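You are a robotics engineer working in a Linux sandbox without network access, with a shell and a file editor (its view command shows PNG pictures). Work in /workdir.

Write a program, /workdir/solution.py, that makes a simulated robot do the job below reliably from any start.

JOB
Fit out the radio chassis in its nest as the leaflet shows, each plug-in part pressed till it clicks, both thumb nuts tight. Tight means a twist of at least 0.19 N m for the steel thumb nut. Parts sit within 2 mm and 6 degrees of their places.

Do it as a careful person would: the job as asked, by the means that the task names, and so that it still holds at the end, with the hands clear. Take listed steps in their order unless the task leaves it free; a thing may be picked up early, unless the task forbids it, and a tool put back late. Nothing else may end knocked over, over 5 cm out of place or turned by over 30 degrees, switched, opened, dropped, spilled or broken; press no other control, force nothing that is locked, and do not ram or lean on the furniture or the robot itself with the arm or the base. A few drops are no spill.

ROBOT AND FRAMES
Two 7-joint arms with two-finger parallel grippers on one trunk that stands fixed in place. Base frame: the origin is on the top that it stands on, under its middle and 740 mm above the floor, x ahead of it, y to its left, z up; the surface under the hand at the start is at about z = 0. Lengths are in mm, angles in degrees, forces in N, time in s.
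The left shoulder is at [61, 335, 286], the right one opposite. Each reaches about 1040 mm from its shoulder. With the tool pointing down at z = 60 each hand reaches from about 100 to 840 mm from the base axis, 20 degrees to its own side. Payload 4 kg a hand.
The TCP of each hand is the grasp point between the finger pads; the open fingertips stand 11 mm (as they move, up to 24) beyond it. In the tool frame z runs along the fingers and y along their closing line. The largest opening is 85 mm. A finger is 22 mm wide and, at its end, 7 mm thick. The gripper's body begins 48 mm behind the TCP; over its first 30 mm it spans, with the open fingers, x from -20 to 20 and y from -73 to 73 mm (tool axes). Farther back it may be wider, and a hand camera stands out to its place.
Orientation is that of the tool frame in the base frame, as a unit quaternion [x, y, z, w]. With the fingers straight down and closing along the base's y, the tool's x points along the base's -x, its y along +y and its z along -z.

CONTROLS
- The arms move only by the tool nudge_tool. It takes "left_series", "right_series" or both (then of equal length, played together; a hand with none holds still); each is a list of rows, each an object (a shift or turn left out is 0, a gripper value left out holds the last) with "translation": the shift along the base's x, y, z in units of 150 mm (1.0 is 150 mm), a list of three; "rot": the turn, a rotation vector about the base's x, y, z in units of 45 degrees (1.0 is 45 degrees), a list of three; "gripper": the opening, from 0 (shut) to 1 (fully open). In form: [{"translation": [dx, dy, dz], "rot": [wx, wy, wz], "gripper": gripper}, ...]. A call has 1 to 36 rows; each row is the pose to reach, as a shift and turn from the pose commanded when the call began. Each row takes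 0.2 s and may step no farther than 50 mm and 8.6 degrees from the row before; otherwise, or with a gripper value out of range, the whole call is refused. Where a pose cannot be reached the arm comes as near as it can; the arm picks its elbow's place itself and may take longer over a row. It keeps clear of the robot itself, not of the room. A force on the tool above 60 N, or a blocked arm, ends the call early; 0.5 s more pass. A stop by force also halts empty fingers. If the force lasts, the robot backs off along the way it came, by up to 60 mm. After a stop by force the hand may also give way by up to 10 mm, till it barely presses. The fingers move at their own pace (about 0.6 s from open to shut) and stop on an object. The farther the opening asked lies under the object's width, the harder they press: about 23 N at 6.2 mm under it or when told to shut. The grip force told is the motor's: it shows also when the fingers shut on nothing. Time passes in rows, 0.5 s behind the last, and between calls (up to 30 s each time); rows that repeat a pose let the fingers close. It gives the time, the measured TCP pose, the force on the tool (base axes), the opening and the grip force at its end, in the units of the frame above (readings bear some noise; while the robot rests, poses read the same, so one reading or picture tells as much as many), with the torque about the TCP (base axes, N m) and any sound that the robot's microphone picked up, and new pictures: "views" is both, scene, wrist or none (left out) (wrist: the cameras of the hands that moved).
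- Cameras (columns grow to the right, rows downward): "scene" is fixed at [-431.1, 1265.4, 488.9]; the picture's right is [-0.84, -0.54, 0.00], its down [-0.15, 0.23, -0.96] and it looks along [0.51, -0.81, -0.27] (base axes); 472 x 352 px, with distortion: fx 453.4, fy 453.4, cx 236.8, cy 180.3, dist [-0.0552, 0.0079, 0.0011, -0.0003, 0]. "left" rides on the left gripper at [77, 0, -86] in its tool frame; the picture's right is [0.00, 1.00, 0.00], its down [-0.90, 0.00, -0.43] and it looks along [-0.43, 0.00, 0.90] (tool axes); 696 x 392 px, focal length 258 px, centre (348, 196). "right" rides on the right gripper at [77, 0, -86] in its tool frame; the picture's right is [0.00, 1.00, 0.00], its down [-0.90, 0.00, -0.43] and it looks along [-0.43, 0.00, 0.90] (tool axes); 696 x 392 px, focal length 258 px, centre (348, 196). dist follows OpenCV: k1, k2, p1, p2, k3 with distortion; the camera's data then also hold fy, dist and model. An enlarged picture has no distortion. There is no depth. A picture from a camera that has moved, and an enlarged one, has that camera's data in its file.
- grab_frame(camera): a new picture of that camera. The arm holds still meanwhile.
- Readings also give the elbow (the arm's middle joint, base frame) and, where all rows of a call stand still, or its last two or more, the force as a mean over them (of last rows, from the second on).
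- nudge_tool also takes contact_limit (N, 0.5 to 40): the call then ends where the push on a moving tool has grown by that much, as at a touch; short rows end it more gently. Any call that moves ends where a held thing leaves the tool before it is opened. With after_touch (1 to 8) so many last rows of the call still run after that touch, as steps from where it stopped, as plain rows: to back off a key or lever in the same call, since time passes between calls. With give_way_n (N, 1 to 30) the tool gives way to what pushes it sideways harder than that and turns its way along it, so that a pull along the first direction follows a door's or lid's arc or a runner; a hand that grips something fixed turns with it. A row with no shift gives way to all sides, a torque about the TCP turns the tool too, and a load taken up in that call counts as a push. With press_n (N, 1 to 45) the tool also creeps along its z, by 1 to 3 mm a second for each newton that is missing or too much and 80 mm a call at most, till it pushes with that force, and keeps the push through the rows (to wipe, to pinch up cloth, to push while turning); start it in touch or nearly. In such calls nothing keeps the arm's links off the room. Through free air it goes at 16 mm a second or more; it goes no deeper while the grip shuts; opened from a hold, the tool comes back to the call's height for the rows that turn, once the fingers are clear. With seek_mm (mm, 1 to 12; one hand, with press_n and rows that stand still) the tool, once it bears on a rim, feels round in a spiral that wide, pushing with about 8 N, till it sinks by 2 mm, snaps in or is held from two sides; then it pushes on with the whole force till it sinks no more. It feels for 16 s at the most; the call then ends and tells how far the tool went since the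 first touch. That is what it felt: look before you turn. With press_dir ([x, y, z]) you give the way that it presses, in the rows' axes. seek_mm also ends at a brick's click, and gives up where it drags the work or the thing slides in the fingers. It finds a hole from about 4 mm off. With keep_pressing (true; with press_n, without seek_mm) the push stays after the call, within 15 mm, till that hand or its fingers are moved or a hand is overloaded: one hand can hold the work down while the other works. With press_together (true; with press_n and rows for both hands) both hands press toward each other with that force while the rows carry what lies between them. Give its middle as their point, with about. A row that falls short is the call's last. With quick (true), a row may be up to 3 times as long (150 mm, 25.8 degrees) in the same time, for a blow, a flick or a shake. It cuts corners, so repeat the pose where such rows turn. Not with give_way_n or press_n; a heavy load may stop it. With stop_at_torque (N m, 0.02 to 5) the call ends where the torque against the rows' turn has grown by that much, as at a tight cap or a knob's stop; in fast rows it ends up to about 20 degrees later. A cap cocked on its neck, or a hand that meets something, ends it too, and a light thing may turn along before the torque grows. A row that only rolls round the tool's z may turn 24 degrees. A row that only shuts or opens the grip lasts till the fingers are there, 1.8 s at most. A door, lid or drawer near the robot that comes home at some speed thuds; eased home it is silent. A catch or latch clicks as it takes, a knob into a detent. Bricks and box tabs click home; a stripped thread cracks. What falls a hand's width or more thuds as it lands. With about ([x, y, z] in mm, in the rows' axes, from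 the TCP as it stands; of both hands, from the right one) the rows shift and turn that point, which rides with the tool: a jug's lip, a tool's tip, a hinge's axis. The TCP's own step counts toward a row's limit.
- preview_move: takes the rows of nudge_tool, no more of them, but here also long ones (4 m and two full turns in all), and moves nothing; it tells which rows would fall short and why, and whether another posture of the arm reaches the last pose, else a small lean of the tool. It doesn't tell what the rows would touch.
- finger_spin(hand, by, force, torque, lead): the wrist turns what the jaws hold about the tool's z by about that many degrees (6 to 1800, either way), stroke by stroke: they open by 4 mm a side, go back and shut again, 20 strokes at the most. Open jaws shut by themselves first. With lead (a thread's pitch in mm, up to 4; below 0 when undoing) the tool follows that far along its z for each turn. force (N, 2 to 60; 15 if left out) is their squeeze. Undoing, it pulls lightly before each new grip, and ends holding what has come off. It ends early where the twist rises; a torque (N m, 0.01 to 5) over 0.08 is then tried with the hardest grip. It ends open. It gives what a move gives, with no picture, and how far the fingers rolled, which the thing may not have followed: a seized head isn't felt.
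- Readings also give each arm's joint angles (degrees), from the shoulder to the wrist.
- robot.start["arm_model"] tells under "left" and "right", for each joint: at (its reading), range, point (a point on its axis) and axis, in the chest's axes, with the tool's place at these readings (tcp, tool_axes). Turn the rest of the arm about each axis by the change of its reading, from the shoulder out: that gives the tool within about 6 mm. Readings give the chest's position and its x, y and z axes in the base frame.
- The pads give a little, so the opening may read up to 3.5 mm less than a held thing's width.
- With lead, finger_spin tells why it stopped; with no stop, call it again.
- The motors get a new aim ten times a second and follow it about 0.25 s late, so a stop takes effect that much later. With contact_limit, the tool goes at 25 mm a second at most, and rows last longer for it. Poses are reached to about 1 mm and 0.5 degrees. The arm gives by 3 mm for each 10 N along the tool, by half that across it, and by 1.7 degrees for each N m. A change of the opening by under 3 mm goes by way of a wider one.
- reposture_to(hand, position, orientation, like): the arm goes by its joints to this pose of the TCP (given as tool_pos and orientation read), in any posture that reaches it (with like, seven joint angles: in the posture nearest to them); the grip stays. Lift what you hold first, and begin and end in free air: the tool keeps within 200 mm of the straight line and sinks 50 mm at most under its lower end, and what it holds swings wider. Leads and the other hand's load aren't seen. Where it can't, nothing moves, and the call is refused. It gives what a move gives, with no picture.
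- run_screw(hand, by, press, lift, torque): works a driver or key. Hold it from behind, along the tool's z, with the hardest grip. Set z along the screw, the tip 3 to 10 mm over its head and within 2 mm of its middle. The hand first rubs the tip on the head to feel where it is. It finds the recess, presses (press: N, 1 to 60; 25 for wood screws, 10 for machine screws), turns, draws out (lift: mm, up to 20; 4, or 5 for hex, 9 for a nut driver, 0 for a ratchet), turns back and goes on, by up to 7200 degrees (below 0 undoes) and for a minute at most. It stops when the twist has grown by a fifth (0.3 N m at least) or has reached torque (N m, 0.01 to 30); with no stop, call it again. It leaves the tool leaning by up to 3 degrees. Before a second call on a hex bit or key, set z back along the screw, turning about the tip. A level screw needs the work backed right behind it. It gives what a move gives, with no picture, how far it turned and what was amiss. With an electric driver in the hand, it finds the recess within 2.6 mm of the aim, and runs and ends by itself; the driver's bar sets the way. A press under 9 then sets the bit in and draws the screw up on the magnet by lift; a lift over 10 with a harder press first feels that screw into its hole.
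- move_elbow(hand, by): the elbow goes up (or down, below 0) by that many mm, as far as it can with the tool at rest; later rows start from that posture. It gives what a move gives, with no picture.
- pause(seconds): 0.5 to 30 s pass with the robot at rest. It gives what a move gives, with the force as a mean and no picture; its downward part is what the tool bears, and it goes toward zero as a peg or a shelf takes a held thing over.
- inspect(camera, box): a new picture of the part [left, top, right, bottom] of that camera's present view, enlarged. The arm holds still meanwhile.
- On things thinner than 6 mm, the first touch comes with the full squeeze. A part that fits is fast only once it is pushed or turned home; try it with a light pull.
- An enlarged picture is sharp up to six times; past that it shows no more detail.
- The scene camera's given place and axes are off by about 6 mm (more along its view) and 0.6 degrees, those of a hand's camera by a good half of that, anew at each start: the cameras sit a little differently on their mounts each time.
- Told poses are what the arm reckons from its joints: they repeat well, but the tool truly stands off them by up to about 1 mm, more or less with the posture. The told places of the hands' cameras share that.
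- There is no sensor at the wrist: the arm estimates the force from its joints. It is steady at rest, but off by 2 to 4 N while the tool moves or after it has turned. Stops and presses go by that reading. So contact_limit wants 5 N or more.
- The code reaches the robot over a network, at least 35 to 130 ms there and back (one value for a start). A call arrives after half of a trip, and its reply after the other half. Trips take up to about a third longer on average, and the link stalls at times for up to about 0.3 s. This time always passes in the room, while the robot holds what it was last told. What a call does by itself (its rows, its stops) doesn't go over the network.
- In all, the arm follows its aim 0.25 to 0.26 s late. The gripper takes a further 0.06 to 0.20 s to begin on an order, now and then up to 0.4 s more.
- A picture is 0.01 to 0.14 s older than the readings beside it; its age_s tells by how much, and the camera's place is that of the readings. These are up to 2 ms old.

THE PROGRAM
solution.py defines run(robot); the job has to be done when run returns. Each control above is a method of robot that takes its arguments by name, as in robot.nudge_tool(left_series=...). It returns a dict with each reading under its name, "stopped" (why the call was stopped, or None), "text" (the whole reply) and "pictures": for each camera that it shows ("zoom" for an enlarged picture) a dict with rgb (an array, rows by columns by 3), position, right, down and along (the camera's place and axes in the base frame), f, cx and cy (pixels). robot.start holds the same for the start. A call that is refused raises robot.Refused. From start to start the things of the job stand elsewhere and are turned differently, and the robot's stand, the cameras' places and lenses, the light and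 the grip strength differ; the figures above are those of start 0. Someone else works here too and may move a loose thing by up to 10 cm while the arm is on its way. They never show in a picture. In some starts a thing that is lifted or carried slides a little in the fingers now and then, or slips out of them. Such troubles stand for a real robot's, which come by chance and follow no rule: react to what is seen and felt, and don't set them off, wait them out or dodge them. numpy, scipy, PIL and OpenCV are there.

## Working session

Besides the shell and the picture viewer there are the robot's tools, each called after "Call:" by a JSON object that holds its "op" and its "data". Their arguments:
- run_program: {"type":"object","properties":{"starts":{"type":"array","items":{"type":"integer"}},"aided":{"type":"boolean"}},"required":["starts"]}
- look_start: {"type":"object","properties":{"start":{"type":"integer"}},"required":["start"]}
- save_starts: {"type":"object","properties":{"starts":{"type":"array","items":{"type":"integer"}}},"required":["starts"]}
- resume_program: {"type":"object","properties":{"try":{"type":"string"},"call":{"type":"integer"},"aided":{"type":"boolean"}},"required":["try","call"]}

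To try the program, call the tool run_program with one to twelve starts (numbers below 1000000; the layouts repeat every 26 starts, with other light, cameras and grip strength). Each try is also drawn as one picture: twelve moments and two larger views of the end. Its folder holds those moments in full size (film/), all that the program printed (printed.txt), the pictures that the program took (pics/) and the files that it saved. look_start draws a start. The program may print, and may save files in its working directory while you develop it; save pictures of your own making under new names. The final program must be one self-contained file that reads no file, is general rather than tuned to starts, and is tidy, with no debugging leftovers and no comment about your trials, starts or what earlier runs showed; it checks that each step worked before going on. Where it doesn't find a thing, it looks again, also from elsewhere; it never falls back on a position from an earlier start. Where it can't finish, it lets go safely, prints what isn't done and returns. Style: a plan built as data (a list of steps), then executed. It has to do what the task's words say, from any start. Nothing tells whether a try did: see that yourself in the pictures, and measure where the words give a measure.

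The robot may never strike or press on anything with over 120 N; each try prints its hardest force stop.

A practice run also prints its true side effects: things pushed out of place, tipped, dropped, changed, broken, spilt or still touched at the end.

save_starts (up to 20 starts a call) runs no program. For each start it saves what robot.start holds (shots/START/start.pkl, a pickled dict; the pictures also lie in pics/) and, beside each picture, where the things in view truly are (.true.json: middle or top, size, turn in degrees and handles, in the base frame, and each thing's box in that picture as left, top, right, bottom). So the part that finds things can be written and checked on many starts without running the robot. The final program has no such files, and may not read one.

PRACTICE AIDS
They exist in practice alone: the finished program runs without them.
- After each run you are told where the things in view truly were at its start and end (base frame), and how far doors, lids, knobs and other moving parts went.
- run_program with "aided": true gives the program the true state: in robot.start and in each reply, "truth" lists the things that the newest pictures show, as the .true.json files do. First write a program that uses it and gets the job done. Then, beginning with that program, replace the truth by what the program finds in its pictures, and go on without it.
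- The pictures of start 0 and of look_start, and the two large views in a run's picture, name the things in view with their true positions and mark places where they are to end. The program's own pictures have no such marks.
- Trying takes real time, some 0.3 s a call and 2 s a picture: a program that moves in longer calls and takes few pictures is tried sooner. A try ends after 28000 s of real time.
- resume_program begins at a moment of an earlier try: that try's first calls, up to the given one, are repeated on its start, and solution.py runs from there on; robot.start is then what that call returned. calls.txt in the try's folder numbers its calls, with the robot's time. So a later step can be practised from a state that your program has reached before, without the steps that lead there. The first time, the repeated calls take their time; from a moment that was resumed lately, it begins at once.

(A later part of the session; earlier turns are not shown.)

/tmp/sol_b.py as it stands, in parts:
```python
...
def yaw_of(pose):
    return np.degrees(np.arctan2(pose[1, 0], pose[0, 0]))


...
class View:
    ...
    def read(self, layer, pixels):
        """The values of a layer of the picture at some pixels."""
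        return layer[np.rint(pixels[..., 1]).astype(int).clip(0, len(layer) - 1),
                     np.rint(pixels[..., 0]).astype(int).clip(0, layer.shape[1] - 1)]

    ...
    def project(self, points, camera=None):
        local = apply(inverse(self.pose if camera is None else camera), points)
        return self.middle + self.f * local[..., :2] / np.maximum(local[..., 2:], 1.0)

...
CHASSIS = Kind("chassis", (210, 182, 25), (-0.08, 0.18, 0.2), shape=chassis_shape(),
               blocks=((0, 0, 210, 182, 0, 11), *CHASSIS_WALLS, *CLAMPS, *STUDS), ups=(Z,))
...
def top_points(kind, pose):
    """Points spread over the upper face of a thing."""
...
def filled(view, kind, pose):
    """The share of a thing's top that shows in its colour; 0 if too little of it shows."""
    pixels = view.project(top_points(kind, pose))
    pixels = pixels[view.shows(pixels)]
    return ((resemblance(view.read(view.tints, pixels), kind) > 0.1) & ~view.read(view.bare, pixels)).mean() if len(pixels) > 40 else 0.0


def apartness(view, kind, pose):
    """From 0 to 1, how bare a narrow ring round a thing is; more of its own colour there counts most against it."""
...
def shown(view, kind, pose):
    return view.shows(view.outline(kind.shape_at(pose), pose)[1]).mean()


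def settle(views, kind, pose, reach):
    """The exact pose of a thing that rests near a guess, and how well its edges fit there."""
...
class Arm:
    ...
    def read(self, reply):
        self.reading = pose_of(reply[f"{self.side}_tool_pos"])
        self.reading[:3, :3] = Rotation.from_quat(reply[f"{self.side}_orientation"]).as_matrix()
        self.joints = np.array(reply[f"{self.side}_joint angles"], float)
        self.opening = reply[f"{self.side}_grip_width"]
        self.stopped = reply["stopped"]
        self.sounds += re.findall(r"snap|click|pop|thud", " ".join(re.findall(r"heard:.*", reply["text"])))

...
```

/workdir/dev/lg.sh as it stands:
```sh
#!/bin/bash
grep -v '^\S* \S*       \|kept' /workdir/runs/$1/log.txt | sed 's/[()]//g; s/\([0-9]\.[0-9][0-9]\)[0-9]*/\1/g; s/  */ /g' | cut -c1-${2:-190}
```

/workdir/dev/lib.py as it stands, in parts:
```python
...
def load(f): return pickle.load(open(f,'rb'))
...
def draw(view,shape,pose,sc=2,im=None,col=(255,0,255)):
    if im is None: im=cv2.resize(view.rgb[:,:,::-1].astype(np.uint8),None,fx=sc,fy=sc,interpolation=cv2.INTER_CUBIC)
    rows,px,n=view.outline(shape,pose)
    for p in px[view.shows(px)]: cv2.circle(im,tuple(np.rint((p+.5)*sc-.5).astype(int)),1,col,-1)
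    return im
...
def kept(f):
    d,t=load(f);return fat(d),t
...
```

```bash
cd /workdir && cat dev/lib.py dev/ed.py; ls runs/030_start159 | head -60; tail -5 runs/030_start159/printed.txt | cut -c1-300; python3 -c "
import pickle,glob
d=pickle.load(open(sorted(glob.glob('runs/030_start159/*blob.pkl'))[-1],'rb'))
for t in d[1][:4]: print(t)
for t in d[1]:
    if 'gold' in str(t): print(t)
"
```

```text
import sys,pickle,glob,json,time,os
sys.path.insert(0,'/workdir/dev')
exec(compile(''.join(open(f).read() for f in sorted(glob.glob('/workdir/src/*.py'))),'/workdir/all.py','exec'))
open('/workdir/all.py','w').write(''.join(open(f).read() for f in sorted(glob.glob('/workdir/src/*.py'))))
np.set_printoptions(precision=2,suppress=True,linewidth=170)
def load(f): return pickle.load(open(f,'rb'))
KINDS={s.kind.name:s.kind for s in PLAN}
def true_things(s):
    out=[]
    for c in('scene','left','right'):
        for t in json.load(open(f'/workdir/shots/{s}/pics/000_{c}.true.json'))['things']:
            if not any(u['name']==t['name'] and u['centre']==t['centre'] for u in out): out.append(t)
    return out
def draw(view,shape,pose,sc=2,im=None,col=(255,0,255)):
    if im is None: im=cv2.resize(view.rgb[:,:,::-1].astype(np.uint8),None,fx=sc,fy=sc,interpolation=cv2.INTER_CUBIC)
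    rows,px,n=view.outline(shape,pose)
    for p in px[view.shows(px)]: cv2.circle(im,tuple(np.rint((p+.5)*sc-.5).astype(int)),1,col,-1)
    return im
def note(*a): pass
def keep(*a): pass
def fat(x):
    if isinstance(x,dict) and 'view' in x:
        v=View(dict(rgb=cv2.imdecode(x['jpg'],1),right=x['told'][:3,0],down=x['told'][:3,1],along=x['told'][:3,2],position=x['told'][:3,3],f=x['f'],cx=x['middle'][0]+.5,cy=x['middle'][1]+.5))
        v.pose=x['pose'];v.hidden=np.unpackbits(x['hidden'])[:v.hidden.size].reshape(v.hidden.shape)
        if x['bench'] is not None: v.tints=tint_of(v.soft)-x['bench'];v.bare=is_bare(v.tints)
        return v
    if isinstance(x,dict) and 'bits' in x: return np.unpackbits(x['bits'])[:np.prod(x['shape'])].reshape(x['shape'])>0
    if isinstance(x,list): return [fat(y) for y in x]
    return x
def kept(f):
    d,t=load(f);return fat(d),t
KINDS['chassis']=CHASSIS
class E:
    def __init__(s,path): s.p='/workdir/'+path;s.s=open(s.p).read()
    def rep(s,a,b):
        assert s.s.count(a)==1,(a,s.s.count(a));s.s=s.s.replace(a,b);return s
    def span(s,a,b,new):
        i=s.s.index(a);j=s.s.index(b,i) if b else len(s.s);s.s=s.s[:i]+new+s.s[j:];return s
    def save(s): open(s.p,'w').write(s.s)
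001_blob.pkl
002_blob.pkl
003_blob.pkl
004_blob.pkl
005_blob.pkl
006_blob.pkl
007_blob.pkl
008_blob.pkl
009_blob.pkl
010_blob.pkl
011_blob.pkl
012_blob.pkl
013_blob.pkl
014_blob.pkl
015_blob.pkl
016_blob.pkl
017_blob.pkl
018_blob.pkl
019_blob.pkl
020_blob.pkl
021_blob.pkl
022_blob.pkl
023_room.pkl
024_hover.pkl
025_hover.pkl
026_hover.pkl
027_seated.pkl
028_hover.pkl
029_seated.pkl
030_hover.pkl
031_seated.pkl
032_hover.pkl
033_seated.pkl
034_hover.pkl
035_seated.pkl
036_hover.pkl
037_blob.pkl
038_blob.pkl
039_blob.pkl
040_blob.pkl
041_blob.pkl
042_blob.pkl
043_blob.pkl
044_blob.pkl
045_blob.pkl
046_blob.pkl
047_blob.pkl
048_blob.pkl
049_blob.pkl
050_blob.pkl
051_blob.pkl
052_blob.pkl
053_blob.pkl
054_blob.pkl
055_blob.pkl
056_blob.pkl
057_blob.pkl
058_blob.pkl
059_blob.pkl
060_blob.pkl
Stopped: the gold shield can is nowhere to be seen. Not done: gold shield can into its socket; black heat sink into its socket; orange relay into its socket; orange relay into its socket; green blade fuse into its socket; red blade fuse into its socket; first spacer onto its stud; second spacer onto
robot time 657.8 real 954 cpu 144
{'name': 'green main board', 'centre': [242.0, 110.0, 32.0], 'size': [166.0, 136.0, 24.0], 'yaw': -90.0, 'tilt': 0, 'foot_top_z': [20.0, 44.0]}
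{'name': 'white spacer', 'centre': [140.0, 264.0, 16.0], 'size': [14.0, 14.0, 31.0], 'yaw': 170.0, 'tilt': 0, 'foot_top_z': [0.0, 31.0]}
{'name': 'white spacer', 'centre': [481.0, 476.0, 16.0], 'size': [14.0, 14.0, 31.0], 'yaw': 169.0, 'tilt': 0, 'foot_top_z': [0.0, 31.0]}
{'name': 'hold-down bridge', 'centre': [289.0, -384.0, 8.0], 'size': [166.0, 18.0, 16.0], 'yaw': -168.0, 'tilt': 0, 'foot_top_z': [0.0, 16.0]}
{'name': 'gold shield can', 'centre': [218.0, 141.0, 33.0], 'size': [26.0, 22.0, 16.0], 'yaw': 92.0, 'tilt': 90, 'foot_top_z': [22.0, 44.0]}
```

```bash
cd /workdir && for s in 161 165 166 176; do echo == $s; grep -B9 -A1 "not between" runs/030_start$s/log.txt | grep -v kept | cut -c1-170; grep "STEP\|hover" runs/030_start$s/log.txt | grep -v kept | grep -A3 -m1 "$(grep -m1 'not between' runs/030_start$s/log.txt | sed 's/.*TROUBLE the //; s/ was not.*//' | awk '{print $2}')" | cut -c1-170; done
```

```text
== 161
[181 #86] STEP brown power connector into its socket left pitch 8 8 cost 10 final True [267.65 480.75   0.  ] [0. 0. 1.]
[186 #87]       l repos [-33  20   0 128   2  40  10] -> [279.9, 485.0, 108.1] w 85.2 F [1.8, 2.3, 0.8] [-33  20   1 128   2  40  10] 
[188 #88]       l nudge [0 0 0] g=26 lim=None -> [279.8, 485.0, 108.1] w 26.0 F [2.3, 2.3, 0.2] 
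[188 #89] hover brown power connector 0.8116596605357506 0.7901234567901234 [ 0.78 -0.06  0.  ] 0.054907863999063174
[191 #90]       l nudge [ -8.92  -3.94 -52.24] g=-1 lim=None -> [270.7, 481.3, 55.9] w 26.0 F [2.0, 0.7, 0.5] 
[193 #91]       l nudge [  0.   0. -22.] g=-1 lim=7 -> [271.1, 481.6, 33.9] w 26.0 F [-0.3, -0.1, 1.6] 
[194 #92]       l nudge [0 0 0] g=0 lim=None -> [271.1, 481.6, 33.9] w 0.0 F [-0.1, 0.3, 1.3] 
[196 #93]       l nudge [0 0 0] g=26 lim=None -> [271.1, 481.6, 33.9] w 26.0 F [-0.1, 0.4, 1.7] 
[196 #93] TROUBLE the brown power connector was not between the fingers
[199 #95]       l nudge [  0.     0.   101.21] g=-1 lim=None -> [271.4, 481.3, 135.3] w 26.0 F [0.4, 1.4, -0.6] 
[181 #86] STEP brown power connector into its socket left pitch 8 8 cost 10 final True [267.65 480.75   0.  ] [0. 0. 1.]
[188 #89] hover brown power connector 0.8116596605357506 0.7901234567901234 [ 0.78 -0.06  0.  ] 0.054907863999063174
[242 #116] STEP brown power connector into its socket left pitch 0 0 cost 15 final True [318.3  415.46   0.  ] [0. 0. 1.]
[267 #119] hover brown power connector 0.7914938391269642 0.8641975308641975 [-0.28  0.19  0.  ] 0.11299160907530763
== 165
[159 #67] STEP board onto the studs, red ring over the red pin left pitch 6 0 cost 4 final True [204.57  47.19  12.45] [0. 0. 1.]
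[171 #68]       l repos [ 58  15   0 131  -6  29 -54] -> [210.4, 57.1, 120.2] w 85.1 F [-2.6, 1.2, 1.3] [ 58  16   1 131  -7  29 -53] 
[172 #69]       l nudge [0 0 0] g=32 lim=None -> [210.3, 57.0, 120.4] w 31.7 F [-2.3, 1.7, 0.7] 
[172 #70] hover green main board 0.622404962851624 0.7945205479452054 [ 0.96 -0.05 -0.95] 0.5374092550067846
[177 #71]       l nudge [  0.66  -6.97 -53.61] g=-1 lim=None -> [211.2, 50.7, 66.4] w 31.7 F [-0.9, 2.8, 0.2] 
[180 #72]       l nudge [  0.   0. -22.] g=-1 lim=7 -> [210.8, 50.6, 44.7] w 31.7 F [-0.3, -0.2, 0.7] 
[181 #73]       l nudge [0 0 0] g=0 lim=None -> [210.8, 50.6, 44.7] w 0.0 F [-0.5, -0.3, 0.6] 
[183 #74]       l nudge [0 0 0] g=32 lim=None -> [210.7, 50.6, 44.6] w 32.0 F [-0.9, -0.7, -0.9] 
[183 #74] TROUBLE the green main board was not between the fingers
[185 #76]       l nudge [ 0.    0.   90.31] g=-1 lim=None -> [210.9, 50.3, 135.5] w 32.0 F [-0.8, -0.3, -1.3] 
[172 #70] hover green main board 0.622404962851624 0.7945205479452054 [ 0.96 -0.05 -0.95] 0.5374092550067846
[193 #85] STEP board onto the studs, red ring over the red pin left pitch 12 8 cost 12 final True [256.84  57.41  10.85] [0. 0. 1.]
[207 #88] hover green main board 0.6452158767228207 0.84 [-0.16  0.04 -0.71] 0.39749212907561615
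[234 #102] STEP brown power connector into its socket right pitch 0 0 cost 5 final True [342.47 293.32   0.  ] [0. 0. 1.]
== 166
[411 #187] STEP brown power connector into its socket right pitch 0 0 cost 2 final True [288.84 254.78   0.  ] [0. 0. 1.]
[415 #188]       r repos [69 53  0 59  0 68 24] -> [288.6, 254.3, 108.0] w 26.4 F [1.3, -0.3, -0.8] [68 53 -1 59  1 68 24] 
[416 #189]       r nudge [0 0 0] g=26 lim=None -> [288.3, 254.2, 109.2] w 26.4 F [1.2, -0.3, -1.0] 
[416 #190] hover brown power connector 0.7980444659386721 0.9012345679012346 [-0.65  0.97  0.  ] 0.5251135008758712
[418 #191]       r nudge [ -0.65   0.87 -52.96] g=-1 lim=None -> [287.5, 255.8, 55.9] w 26.4 F [1.2, -0.2, -2.2] 
[420 #192]       r nudge [  0.   0. -22.] g=-1 lim=7 -> [287.9, 255.5, 33.4] w 26.4 F [2.0, 1.2, 1.9] 
[422 #193]       r nudge [0 0 0] g=0 lim=None -> [287.9, 255.5, 33.4] w 0.0 F [0.9, 0.5, 1.5] 
[423 #194]       r nudge [0 0 0] g=26 lim=None -> [287.9, 255.5, 33.4] w 25.9 F [0.6, 1.1, 1.2] 
[423 #194] TROUBLE the brown power connector was not between the fingers
[425 #196]       l nudge [0. 0. 3.] g=-1 lim=None -> [350.9, 574.4, 343.3] w 85.2 F [0.0, 0.0, -0.7] 
[411 #187] STEP brown power connector into its socket right pitch 0 0 cost 2 final True [288.84 254.78   0.  ] [0. 0. 1.]
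[416 #190] hover brown power connector 0.7980444659386721 0.9012345679012346 [-0.65  0.97  0.  ] 0.5251135008758712
[480 #216] STEP brown power connector into its socket right pitch 0 0 cost 6 final True [270.86 337.15   0.  ] [0. 0. 1.]
[498 #221] hover brown power connector 0.8061585210223886 0.8888888888888888 [-0.15  0.78  0.  ] 0.5344448177730848
== 176
[400 #201] STEP gold shield can into its socket right pitch 0 0 cost 3 final True [ 257.64 -102.73    0.  ] [0. 0. 1.]
[404 #202]       r repos [ 49  19   0 129   0  32 -17] -> [256.8, -102.8, 107.2] w 18.8 F [-1.8, 1.9, -0.6] [ 49  19   0 130   0  31 -16] 
[405 #203]       r nudge [0 0 0] g=34 lim=None -> [256.9, -102.6, 107.2] w 33.6 F [-1.4, 1.6, -0.2] 
[405 #204] hover gold shield can 0.8143035309825702 0.9382716049382716 [ 4.92 -2.47  0.  ] 1.090178495741754
[407 #205]       r nudge [  4.87  -2.47 -52.96] g=-1 lim=None -> [261.7, -105.4, 53.9] w 33.6 F [-1.2, 1.6, 0.0] 
[410 #206]       r nudge [  0.   0. -22.] g=-1 lim=7 -> [262.4, -104.9, 31.4] w 33.6 F [-0.4, -0.4, 1.1] 
[411 #207]       r nudge [0 0 0] g=0 lim=None -> [262.4, -104.9, 31.4] w 0.0 F [0.3, -0.2, 1.0] 
[412 #208]       r nudge [0 0 0] g=34 lim=None -> [262.4, -104.9, 31.4] w 34.0 F [0.2, -0.1, 0.6] 
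[412 #208] TROUBLE the gold shield can was not between the fingers
[414 #210]       l nudge [0. 0. 3.] g=-1 lim=None -> [399.7, 669.5, 402.7] w 19.6 F [0.1, 0.0, -0.3] 
[400 #201] STEP gold shield can into its socket right pitch 0 0 cost 3 final True [ 257.64 -102.73    0.  ] [0. 0. 1.]
[405 #204] hover gold shield can 0.8143035309825702 0.9382716049382716 [ 4.92 -2.47  0.  ] 1.090178495741754
[473 #242] STEP gold shield can into its socket right pitch 0 0 cost 9 final True [273.53 -12.32   0.  ] [0. 0. 1.]
[498 #247] hover gold shield can 0.6904830944342584 0.9629629629629629 [0.74 0.35 0.  ] 1.0097902290136158
```

```bash
cd /workdir && grep -A60 "slipped" runs/030_start177/log.txt | grep -v "kept\|nudge" | cut -c1-190 | head -40; echo; sed -n 1,75p runs/030_start176/log.txt | grep "repos\|REFUSED" | cut -c1-200
```

```text
[776 #363] TROUBLE the white spacer slipped out of the fingers
[782 #368]       r repos [80 26  0 66  0 88  0] -> [145.8, 162.6, 339.6] w 0.0 F [0.9, 1.4, -1.2] [79 26 -2 66  1 87  0] 
[784 #370] scan ['white sp']
[789 #371]       r repos [ 80  26   0  66   0  88 -80] -> [146.0, 162.7, 339.7] w 0.0 F [2.0, -0.7, -3.3] [ 80  26   1  67   0  87 -80] 
[790 #374] identify [193.99 280.82  10.  ] [('white sp', (0.12)), ('hold-dow', (0.12)), ('white sp', (0.06)), ('steel th', (0.02))]
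[790 #375] identify [287.39 342.64  10.  ] [('white sp', (0.94)), ('steel th', (0.06)), ('white sp', (0.03))]
[790 #375] scan []
[800 #376]       l repos [  -2   19    0  143    0   18 -137] -> [296.7, 337.2, 74.9] w 10.8 F [-1.9, 0.6, 0.3] [  -3   19   -1  143    1   18 -138] 
[807 #379]       l repos [ -2  19   0 143   0  18 -47] -> [295.9, 336.5, 74.8] w 85.2 F [-2.8, -0.4, -0.2] [ -2  19   0 142   0  18 -47] 
[814 #382]       l repos [ -5  19   0 143   0  18  47] -> [295.2, 350.5, 75.1] w 85.2 F [-1.7, 0.1, -0.3] [ -5  19   0 143   0  18  47] 
[821 #385]       l repos [ -5  19   0 143   0  18 137] -> [295.7, 351.6, 74.9] w 85.2 F [-2.3, 0.9, -1.1] [ -7  19  -2 143   1  18 136] 
[822 #387] examine white spacer 4 views 0.5886244724950428 (([0., 1., 0.]), ([289.14, 343.66,   7.  ])) was [0. 1. 0.] [289.22 344.34   7.  ]
[822 #387] STEP first spacer onto its stud left pitch 8 8 cost 13 final True [277.99 478.21   0.  ] [0. 0. 1.]
[831 #388]       l repos [-28  18   0 127   6  42  24] -> [291.2, 478.2, 120.1] w 85.2 F [-2.9, -0.3, 0.1] [-27  18   2 127   5  42  25] 
[833 #390] hover white spacer 0.9844570515623685 1.0 [-0.05  0.54  0.  ] 1.5474925823213946e-21
[845 #395]       r repos [  0  24   0  59   0  97 -80] -> [539.5, -329.7, 399.9] w 0.0 F [0.7, 1.4, -1.1] [  1  24   2  59  -1  97 -79] 
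[850 #396]       l repos [ 61  12   0 131   5  44  24] -> [192.5, 130.1, 139.8] w 12.8 F [1.5, 0.5, 1.0] [ 59  12  -2 131   6  44  24] 
[860 #402] thread on (0, 0) 0.5 [ 0.43 -0.12]
[862 #405] seated white spacer 0.426510606167529 0.8249471910427231 ['snap']
[862 #405] STEP second spacer onto its stud right pitch 45 45 cost 20 final False [280.88 356.78   7.  ] [0. 1. 0.]
[868 #406]       l repos [-30  24   0  59   0  97  23] -> [476.0, 570.0, 399.7] w 19.2 F [0.1, 0.6, 0.3] [-29  24   1  59   0  97  24] 
[872 #407]       r repos [60 24  0 59  0 97  0] -> [299.1, 86.3, 400.1] w 0.0 F [2.0, -0.8, -0.3] [59 24 -1 59  0 97  0] 
[879 #408]       r repos [ 48  56   0  78 -62  51 117] -> [324.8, 285.9, 79.0] w 0.0 F [0.1, 1.8, -0.1] [ 46  57  -4  78 -58  49 116] 
[881 #410] hover white spacer 0.9900556397369392 1.0 [1.3  0.39 0.  ] 0.7426040967821318
[893 #416]       r repos [ 75  33   0  94   0  53 112] -> [183.7, 133.9, 139.6] w 12.8 F [1.2, 1.9, 1.1] [ 76  33   3  94  -2  53 114] 
[899 #417]       r repos [ 94  58 -24  69  34 102  12] -> [50.5, 99.1, 125.0] w 12.8 F [2.1, 1.9, -2.9] [ 95  58 -22  68  34 102  13] 

[8 #1]       r repos [ 60  26   0  66   0  88 160] -> [309.8, 103.4, 339.6] w 85.1 F [0.7, 1.4, 0.5] [ 60  26   0  66   0  87 160] 
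[14 #5]       r repos [ 64  39   0  76   0  65 136] -> [303.9, 163.7, 169.1] w 85.1 F [0.1, 0.4, 0.8] [ 65  39   2  76  -1  65 136] 
[21 #8]       r repos [64 37  0 79  0 64 46] -> [297.6, 150.7, 169.4] w 85.1 F [2.3, 0.7, 0.7] [63 38 -1 79  0 64 46] 
[28 #11]       r repos [ 65  37   0  79   0  64 -46] -> [285.1, 157.1, 170.1] w 85.1 F [-0.3, 1.5, -1.2] [ 66  37   1  79  -1  63 -45] 
[34 #14]       r repos [  65   39    0   76    0   65 -136] -> [291.3, 170.3, 170.3] w 85.1 F [-0.6, 1.6, 0.2] [  66   39    2   76   -2   65 -134] 
[42 #17]       r repos [  15   24    0   59    0   97 -100] -> [522.9, -206.4, 400.1] w 85.1 F [0.6, 1.7, -0.3] [ 16  23   2  60  -1  97 -99] 
[57 #18]       l repos [ 35  10   0 125   0  46 136] -> [302.3, 161.7, 169.5] w 85.1 F [0.1, -0.2, 0.1] [ 33  10  -2 125   0  45 136] 
[64 #21]       l repos [ 35   8   0 127   0  45  46] -> [291.1, 169.5, 169.6] w 85.1 F [-1.0, 0.0, 2.2] [ 35   8   0 127   0  45  47] 
[71 #24]       l repos [ 38   8   0 127   0  45 -46] -> [283.2, 158.3, 170.1] w 85.1 F [-2.3, -0.6, 1.6] [ 38   8   1 127   0  45 -46] 
[78 #27]       l repos [  37   10    0  125    0   46 -136] -> [294.1, 150.1, 170.3] w 85.1 F [-0.9, -0.6, 0.6] [  41   10    4  125   -1   45 -135] 
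[85 #30]       l repos [   0   -7    0  107    0   80 -160] -> [319.8, 330.0, 340.6] w 85.1 F [0.0, -0.4, 0.0] [   1   -7    2  107    0   80 -160] 
[111 #45]       r repos [ 45   6   0 120   0  54 -99] -> [271.1, -117.6, 209.7] w 85.1 F [0.8, 4.3, -0.9] [  42    6   -3  120    1   54 -100] 
[115 #46]       l repos [ -15   24    0   59    0   97 -160] -> [522.9, 454.2, 399.7] w 85.1 F [0.2, 1.0, 0.3] [ -14   23    2   60   -1   97 -159] 
[115 #46]    REFUSED reposture_to [364.65634586495247, -198.42772128586114, 339.8911155364804] [59.999999999999986, 46.367912377902826, 0.0, 29.98851166363133, 0.0, 103.64357595846582, -159.9999999999
[121 #47]       l repos [  47   34    0   29    8   79 -151] -> [571.6, -157.1, 542.3] w 85.1 F [-0.9, 0.5, 0.1] [  47   34   -1   29    9   79 -151] 
[121 #47]    REFUSED reposture_to [364.65634586495247, -198.42772128586114, 339.8911155364804] [59.999999999999986, 46.367912377902826, 0.0, 29.98851166363133, 0.0, 103.64357595846582, -159.9999999999
[124 #48]       r repos [  15    6    0  120    0   54 -100] -> [348.7, -252.8, 209.8] w 85.1 F [0.0, 1.6, -0.7] [ 17   6   3 120  -1  54 -98] 
[126 #49]       l repos [  60   24    0   59    0   97 -151] -> [298.9, -86.2, 399.3] w 85.1 F [-2.0, 0.1, 1.5] [  60   23    0   60    0   96 -151] 
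[126 #49]    REFUSED reposture_to [364.65634586495247, -198.42772128586114, 339.8911155364804] [59.999999999999986, 46.367912377902826, 0.0, 29.98851166363133, 0.0, 103.64357595846582, -159.9999999999
[128 #50]       l repos [  60   26    0   66    0   88 -160] -> [309.5, -102.9, 339.8] w 85.1 F [-0.9, -0.1, 1.7] [  61   26    2   66   -1   88 -159] 
```

```bash
cd /workdir && sed -n 1,75p runs/030_start166/log.txt | grep -v "kept" | cut -c1-150 | head -64
```

```text
[8 #1]       l repos [ 15  24   0  59   0  97 137] -> [523.7, 205.8, 399.8] w 85.2 F [-0.9, 0.2, 0.0] [ 14  24   0  60   0  97 137] 
[10 #2]       l repos [-15  24   0  59   0  97 100] -> [523.5, 454.1, 400.2] w 85.2 F [0.9, -1.4, -0.5] [-16  24  -1  60   0  97 100] 
[14 #3]       r repos [ 60  10   0  90   0  81 -80] -> [249.9, -0.4, 339.8] w 85.2 F [0.2, -1.6, 1.8] [ 59  10  -1  90   0  80 -80] 
[16 #6] identify [201.04  -0.46  10.  ] [('chassis', (0.21))]
[16 #6] scan ['green ma', 'brown po', 'grey spe', 'yellow p', 'silver t', 'blue wir', 'gold shi', 'black he', 'orange r', 'green bl', 'red blad', 'whi
[20 #7]       r repos [ 60  -7   0 107   0  80 -80] -> [189.7, -106.0, 340.0] w 85.2 F [-1.9, 0.1, 2.5] [ 58  -7  -2 107   0  80 -79] 
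[21 #10] identify [202.55   3.03  10.  ] [('chassis', (0.23))]
[21 #10] scan ['green ma', 'brown po', 'grey spe', 'yellow p', 'silver t', 'blue wir', 'gold shi', 'black he', 'orange r', 'green bl', 'red blad', 'wh
[26 #11]       l repos [-60  28   0  88   0  64 100] -> [300.2, 745.8, 209.8] w 85.2 F [-0.4, -0.7, -0.5] [-60  28   0  88   0  64 100] 
[29 #12]       l repos [-120   28    0   88    0   64  100] -> [-180.4, 745.1, 210.1] w 85.2 F [0.3, -0.2, -0.4] [-120   28    1   88   -1   64  101] 
[33 #13]       r repos [ 80  46   0  30   0 104 -80] -> [165.2, 269.9, 339.4] w 85.2 F [-0.1, -0.6, 1.9] [ 79  46  -2  30   1 104 -81] 
[34 #16] identify [199.09 229.13  10.  ] []
[34 #16] scan ['green ma', 'brown po', 'grey spe', 'yellow p', 'silver t', 'blue wir', 'gold shi', 'black he', 'orange r', 'green bl', 'red blad', 'wh
[37 #17]       r repos [ 60  46   0  30   0 104 -80] -> [365.1, 197.7, 339.5] w 85.2 F [-1.9, -0.5, 0.2] [ 60  46   1  31  -1 103 -79] 
[38 #20] identify [198.78  -8.89  10.  ] [('chassis', (0.23))]
[38 #20] scan ['green ma', 'brown po', 'grey spe', 'yellow p', 'silver t', 'blue wir', 'gold shi', 'black he', 'orange r', 'green bl', 'red blad', 'wh
[46 #21]       r repos [  20   -7    0  107    0   80 -160] -> [304.5, -241.8, 339.6] w 85.2 F [1.5, 1.2, 2.0] [  19   -7    0  107    0   80 -159] 
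[47 #24] identify [181.96  74.87  10.  ] [('chassis', (0.14))]
[47 #25] identify [ 268.3  -250.98   10.  ] []
[47 #25] scan ['green ma', 'brown po', 'grey spe', 'yellow p', 'silver t', 'blue wir', 'gold shi', 'black he', 'orange r', 'green bl', 'red blad', 'wh
[53 #26]       r repos [  80   26    0   66    0   88 -160] -> [146.1, 162.5, 339.4] w 85.2 F [1.1, -1.6, 0.6] [  80   26    0   66    0   88 -160] 
[54 #28] scan ['green ma', 'brown po', 'grey spe', 'yellow p', 'silver t', 'blue wir', 'gold shi', 'black he', 'orange r', 'green bl', 'red blad', 'wh
[61 #29]       r repos [  15   24    0   59    0   97 -100] -> [523.4, -206.1, 399.9] w 85.2 F [-0.9, 1.7, 0.6] [ 15  24   1  60  -1  97 -99] 
[69 #30]       l repos [-24 -16  18  95 -19  60   6] -> [399.0, 537.6, 530.8] w 85.2 F [-2.4, -1.9, -1.5] [-24 -17  18  96 -19  60   6] 
[72 #31]       l repos [  2 -17  15  80 -23  62  35] -> [471.0, 342.3, 673.9] w 85.2 F [-2.7, -1.2, -2.0] [  2 -18  15  80 -22  62  35] 
[76 #32]       l repos [ 81   6   6  42 -20  79  91] -> [84.3, -193.4, 738.7] w 85.2 F [-2.6, 0.2, -0.4] [ 78   6   2  42 -19  79  91] 
[78 #33]       l repos [100  46   0  30   0 104  80] -> [-46.0, -271.1, 340.2] w 85.2 F [0.1, 0.4, 0.2] [100  46   1  30  -1 103  80] 
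[80 #35] scan ['green ma', 'brown po', 'grey spe', 'yellow p', 'silver t', 'blue wir', 'gold shi', 'black he', 'orange r', 'green bl', 'red blad', 'wh
[85 #36]       l repos [ 80  -7   0 107   0  80  80] -> [105.2, 74.6, 340.3] w 85.2 F [0.0, 0.1, 0.9] [ 81  -7   1 107   0  80  80] 
[86 #39] identify [186.72  -0.1   10.  ] [('chassis', (0.35))]
[86 #39] scan ['green ma', 'brown po', 'grey spe', 'yellow p', 'silver t', 'blue wir', 'gold shi', 'black he', 'orange r', 'green bl', 'red blad', 'wh
[94 #40]       l repos [  0  26   0  66   0  88 160] -> [560.0, 329.8, 339.6] w 85.2 F [0.3, -0.6, 0.3] [ -1  26  -2  66   1  87 160] 
[95 #42] scan ['green ma', 'brown po', 'grey spe', 'yellow p', 'silver t', 'blue wir', 'gold shi', 'black he', 'orange r', 'green bl', 'red blad', 'wh
[100 #43]       l repos [-80  -7   0 107   0  80 160] -> [104.9, 586.0, 340.4] w 85.2 F [1.2, 0.1, -0.8] [-74  -7   6 107   0  80 160] 
[101 #45] scan ['green ma', 'brown po', 'grey spe', 'yellow p', 'silver t', 'blue wir', 'gold shi', 'black he', 'orange r', 'green bl', 'red blad', 'w
[105 #46]       r repos [-20  -7   0 107   0  80 -80] -> [304.0, -419.1, 340.1] w 85.2 F [0.6, -0.1, 2.1] [-19  -7   1 107   0  80 -80] 
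[106 #49] identify [222.82 -15.18  10.  ] []
[106 #49] scan ['green ma', 'brown po', 'grey spe', 'yellow p', 'silver t', 'blue wir', 'gold shi', 'black he', 'orange r', 'green bl', 'red blad', 'w
[113 #50]       r repos [  40   10    0   90    0   81 -160] -> [350.5, -85.8, 339.8] w 85.2 F [-1.0, -2.6, 2.3] [  40   10    0   90    0   81 -160] 
[114 #53] identify [183.06  -1.51  10.  ] [('chassis', (0.17))]
[114 #53] scan ['green ma', 'brown po', 'grey spe', 'yellow p', 'silver t', 'blue wir', 'gold shi', 'black he', 'orange r', 'green bl', 'red blad', 'w
[122 #54]       l repos [-60  24   0  59   0  97 100] -> [299.8, 746.2, 400.2] w 85.2 F [-0.7, -1.7, -0.9] [-60  24   1  60   0  97 101] 
[126 #55]       r repos [ 80  26   0  66   0  88 -80] -> [146.0, 162.2, 339.9] w 85.2 F [1.5, -1.3, 2.1] [ 79  26  -1  66   0  88 -80] 
[128 #58] identify [207.42  -2.18  10.  ] [('chassis', (0.2))]
[128 #58] scan ['green ma', 'brown po', 'grey spe', 'yellow p', 'silver t', 'blue wir', 'gold shi', 'black he', 'orange r', 'green bl', 'red blad', 'w
[136 #59]       r repos [-15  -7   0  96   0  91 -80] -> [309.9, -397.8, 400.3] w 85.2 F [0.9, 0.2, 0.6] [-15  -8   1  96   0  91 -80] 
[139 #60]       l repos [-100   -7    0  107    0   80   80] -> [14.7, 586.1, 340.1] w 85.2 F [0.8, -0.7, -0.6] [-95  -7   4 107   1  80  79] 
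[140 #62] scan ['green ma', 'brown po', 'grey spe', 'yellow p', 'silver t', 'blue wir', 'gold shi', 'black he', 'orange r', 'green bl', 'red blad', 'w
[140 #62] TROUBLE the chassis is nowhere to be seen
[142 #64]       l nudge [0. 0. 3.] g=-1 lim=None -> [14.8, 586.1, 343.2] w 85.2 F [0.0, -1.0, -1.6] 
[144 #66]       r nudge [0. 0. 3.] g=-1 lim=None -> [310.3, -397.4, 403.1] w 85.2 F [0.8, -0.6, -0.2] 
[149 #67]       r repos [ 60  10   0  90   0  81 -80] -> [249.6, -0.8, 339.7] w 85.2 F [0.2, -1.9, 2.8] [ 57  10  -4  90   0  81 -80] 
[150 #70] identify [200.67  -0.25  10.  ] [('chassis', (0.18))]
[150 #70] scan ['green ma', 'brown po', 'grey spe', 'yellow p', 'silver t', 'blue wir', 'gold shi', 'black he', 'orange r', 'green bl', 'red blad', 'w
[155 #71]       r repos [ 60  -7   0 107   0  80 -80] -> [189.6, -105.6, 340.2] w 85.2 F [-0.4, -0.8, 2.1] [ 55  -7  -4 107  -1  80 -79] 
[156 #74] identify [202.68   2.66  10.  ] [('chassis', (0.26))]
[156 #74] scan ['green ma', 'brown po', 'grey spe', 'yellow p', 'silver t', 'blue wir', 'gold shi', 'black he', 'orange r', 'green bl', 'red blad', 'w
[162 #75]       l repos [-60  24   0  59   0  97  79] -> [300.5, 745.8, 400.1] w 85.2 F [0.1, -1.0, -1.0] [-60  24  -1  60   0  97  79] 
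[165 #76]       r repos [ 80  26   0  66   0  88 -80] -> [146.4, 162.3, 339.7] w 85.2 F [-0.2, -2.0, 2.6] [ 79  26  -2  66   1  88 -81] 
[166 #79] identify [207.4   -2.46  10.  ] [('chassis', (0.22))]
[166 #79] scan ['green ma', 'brown po', 'grey spe', 'yellow p', 'silver t', 'blue wir', 'gold shi', 'black he', 'orange r', 'green bl', 'red blad', 'w
[174 #80]       r repos [ 20  -7   0 107   0  80   0] -> [304.0, -242.1, 340.1] w 85.2 F [1.2, -0.8, 1.3] [ 23  -7   3 107   0  80   0] 
```

```bash
cd /workdir/dev && cat > c1.py <<'E'
from lib import *
ims=[]
for f in sorted(glob.glob('../runs/030_start166/0*_blob.pkl'))[:14]:
    (v,layer,res),t=kept(f)
    res=[r for r in res if r[2]=='chassis']
    if not res: continue
    s,p,k=res[0]
    pose,q=settle([v],CHASSIS,p,4)
    print(f[-12:],round(s,2),'q',round(q,2),'filled',round(filled(v,CHASSIS,p),2),'shown',round(shown(v,CHASSIS,p),2),'apart',round(apartness(v,CHASSIS,p),2),p[:2,3],round(yaw_of(p),1), np.median(v.read(v.tints,v.project(top_points(CHASSIS,p))),0))
    im=draw(v,CHASSIS.shape,p,1); im[v.hidden>0]//=2
    ims.append(cv2.resize(im,(430,int(430*im.shape[0]/im.shape[1])))[:400])
H=400
ims=[np.pad(i,((0,H-len(i)),(0,0),(0,0))) for i in ims[:6]]
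cv2.imwrite('../pics/m.png',np.vstack([np.hstack(ims[:3]),np.hstack(ims[3:6])]))
E
python3 c1.py; grep -m3 -n "'chassis', (0.[4-9]" ../runs/030_start166/log.txt | cut -c1-150; grep -h -m1 "identify.*'chassis'" ../runs/0{28,30}*/log.txt | cut -c1-100
```

```text
001_blob.pkl 0.21 q 0.38 filled 1.0 shown 1.0 apart 0.54 [192.61   9.94] 90.2 [-0.09  0.19  0.45]
002_blob.pkl 0.23 q 0.49 filled 1.0 shown 1.0 apart 0.47 [193.64  10.46] 90.1 [-0.1   0.19  0.32]
004_blob.pkl 0.23 q 0.5 filled 1.0 shown 0.97 apart 0.5 [189.54   7.12] 90.2 [-0.1   0.2   0.23]
005_blob.pkl 0.14 q 0.46 filled 0.99 shown 1.0 apart 0.3 [190.55  14.25] 90.1 [-0.1   0.19  0.14]
007_blob.pkl 0.35 q 0.51 filled 1.0 shown 1.0 apart 0.75 [192.35   6.42] 89.7 [-0.1   0.2   0.07]
008_blob.pkl 0.01 q 0.09 filled 0.91 shown 0.58 apart 0.79 [200.05 -24.39] 96.4 [-0.1   0.19  0.04]
009_blob.pkl 0.17 q 0.48 filled 1.0 shown 1.0 apart 0.36 [189.82  10.3 ] 90.1 [-0.1   0.19  0.32]
010_blob.pkl 0.2 q 0.44 filled 1.0 shown 1.0 apart 0.46 [195.45   8.54] 90.1 [-0.1   0.2   0.23]
011_blob.pkl 0.18 q 0.49 filled 1.0 shown 1.0 apart 0.37 [192.18   7.8 ] 90.1 [-0.1   0.19  0.46]
012_blob.pkl 0.26 q 0.5 filled 1.0 shown 1.0 apart 0.51 [193.65  10.13] 90.1 [-0.1   0.19  0.32]
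013_blob.pkl 0.22 q 0.44 filled 1.0 shown 1.0 apart 0.5 [195.35   8.33] 90.1 [-0.1   0.2   0.23]
014_blob.pkl 0.41 q 0.5 filled 1.0 shown 1.0 apart 0.81 [190.72  17.22] 90.1 [-0.1   0.19  0.24]
76:[175 #83] identify [200.23  17.16  10.  ] [('chassis', (0.41))]
80:[184 #87] identify [200.01  -6.87  10.  ] [('chassis', (0.49))]
[7 #4] identify [228.58 110.95  10.  ] [('chassis', (0.61))]
[9 #4] identify [284.72 151.42  10.  ] [('chassis', (0.86))]
[7 #4] identify [183.95 -28.14  10.  ] [('chassis', (0.85))]
[10 #4] identify [291.99 173.14  10.  ] [('chassis', (0.77))]
[23 #10] identify [ 229.38 -235.51   10.  ] [('chassis', (0.48))]
[10 #4] identify [290.87 201.28  10.  ] [('chassis', (0.59))]
[9 #4] identify [293.05 199.92  10.  ] [('chassis', (0.67))]
[9 #4] identify [283.98 164.32  10.  ] [('chassis', (0.47))]
[10 #4] identify [280.71 152.41  10.  ] [('chassis', (0.75))]
[12 #7] identify [239.67  99.72  10.  ] [('chassis', (0.47))]
[8 #4] identify [274.76 207.79  10.  ] [('chassis', (0.68))]
[11 #4] identify [184.07 -33.64  10.  ] [('chassis', (0.81))]
[9 #4] identify [232.5  111.26  10.  ] [('chassis', (0.71))]
[13 #5] identify [ 186.73 -128.11   10.  ] [('chassis', (0.41))]
[11 #4] identify [228.83 115.08  10.  ] [('chassis', (0.56))]
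[9 #4] identify [289.33 153.05  10.  ] [('chassis', (0.51))]
[13 #5] identify [ 196.58 -136.04   10.  ] [('chassis', (0.56))]
[16 #6] identify [201.04  -0.46  10.  ] [('chassis', (0.21))]
[10 #4] identify [184.19 -24.59  10.  ] [('chassis', (0.48))]
[10 #4] identify [ 226.8  -249.91   10.  ] [('chassis', (0.91))]
[12 #7] identify [ 251.97 -103.19   10.  ] [('chassis', (0.67))]
[9 #4] identify [287.3  155.01  10.  ] [('chassis', (0.57))]
[9 #4] identify [175.71  63.96  10.  ] [('chassis', (0.54))]
[10 #4] identify [183.64 -27.57  10.  ] [('chassis', (0.73))]
```

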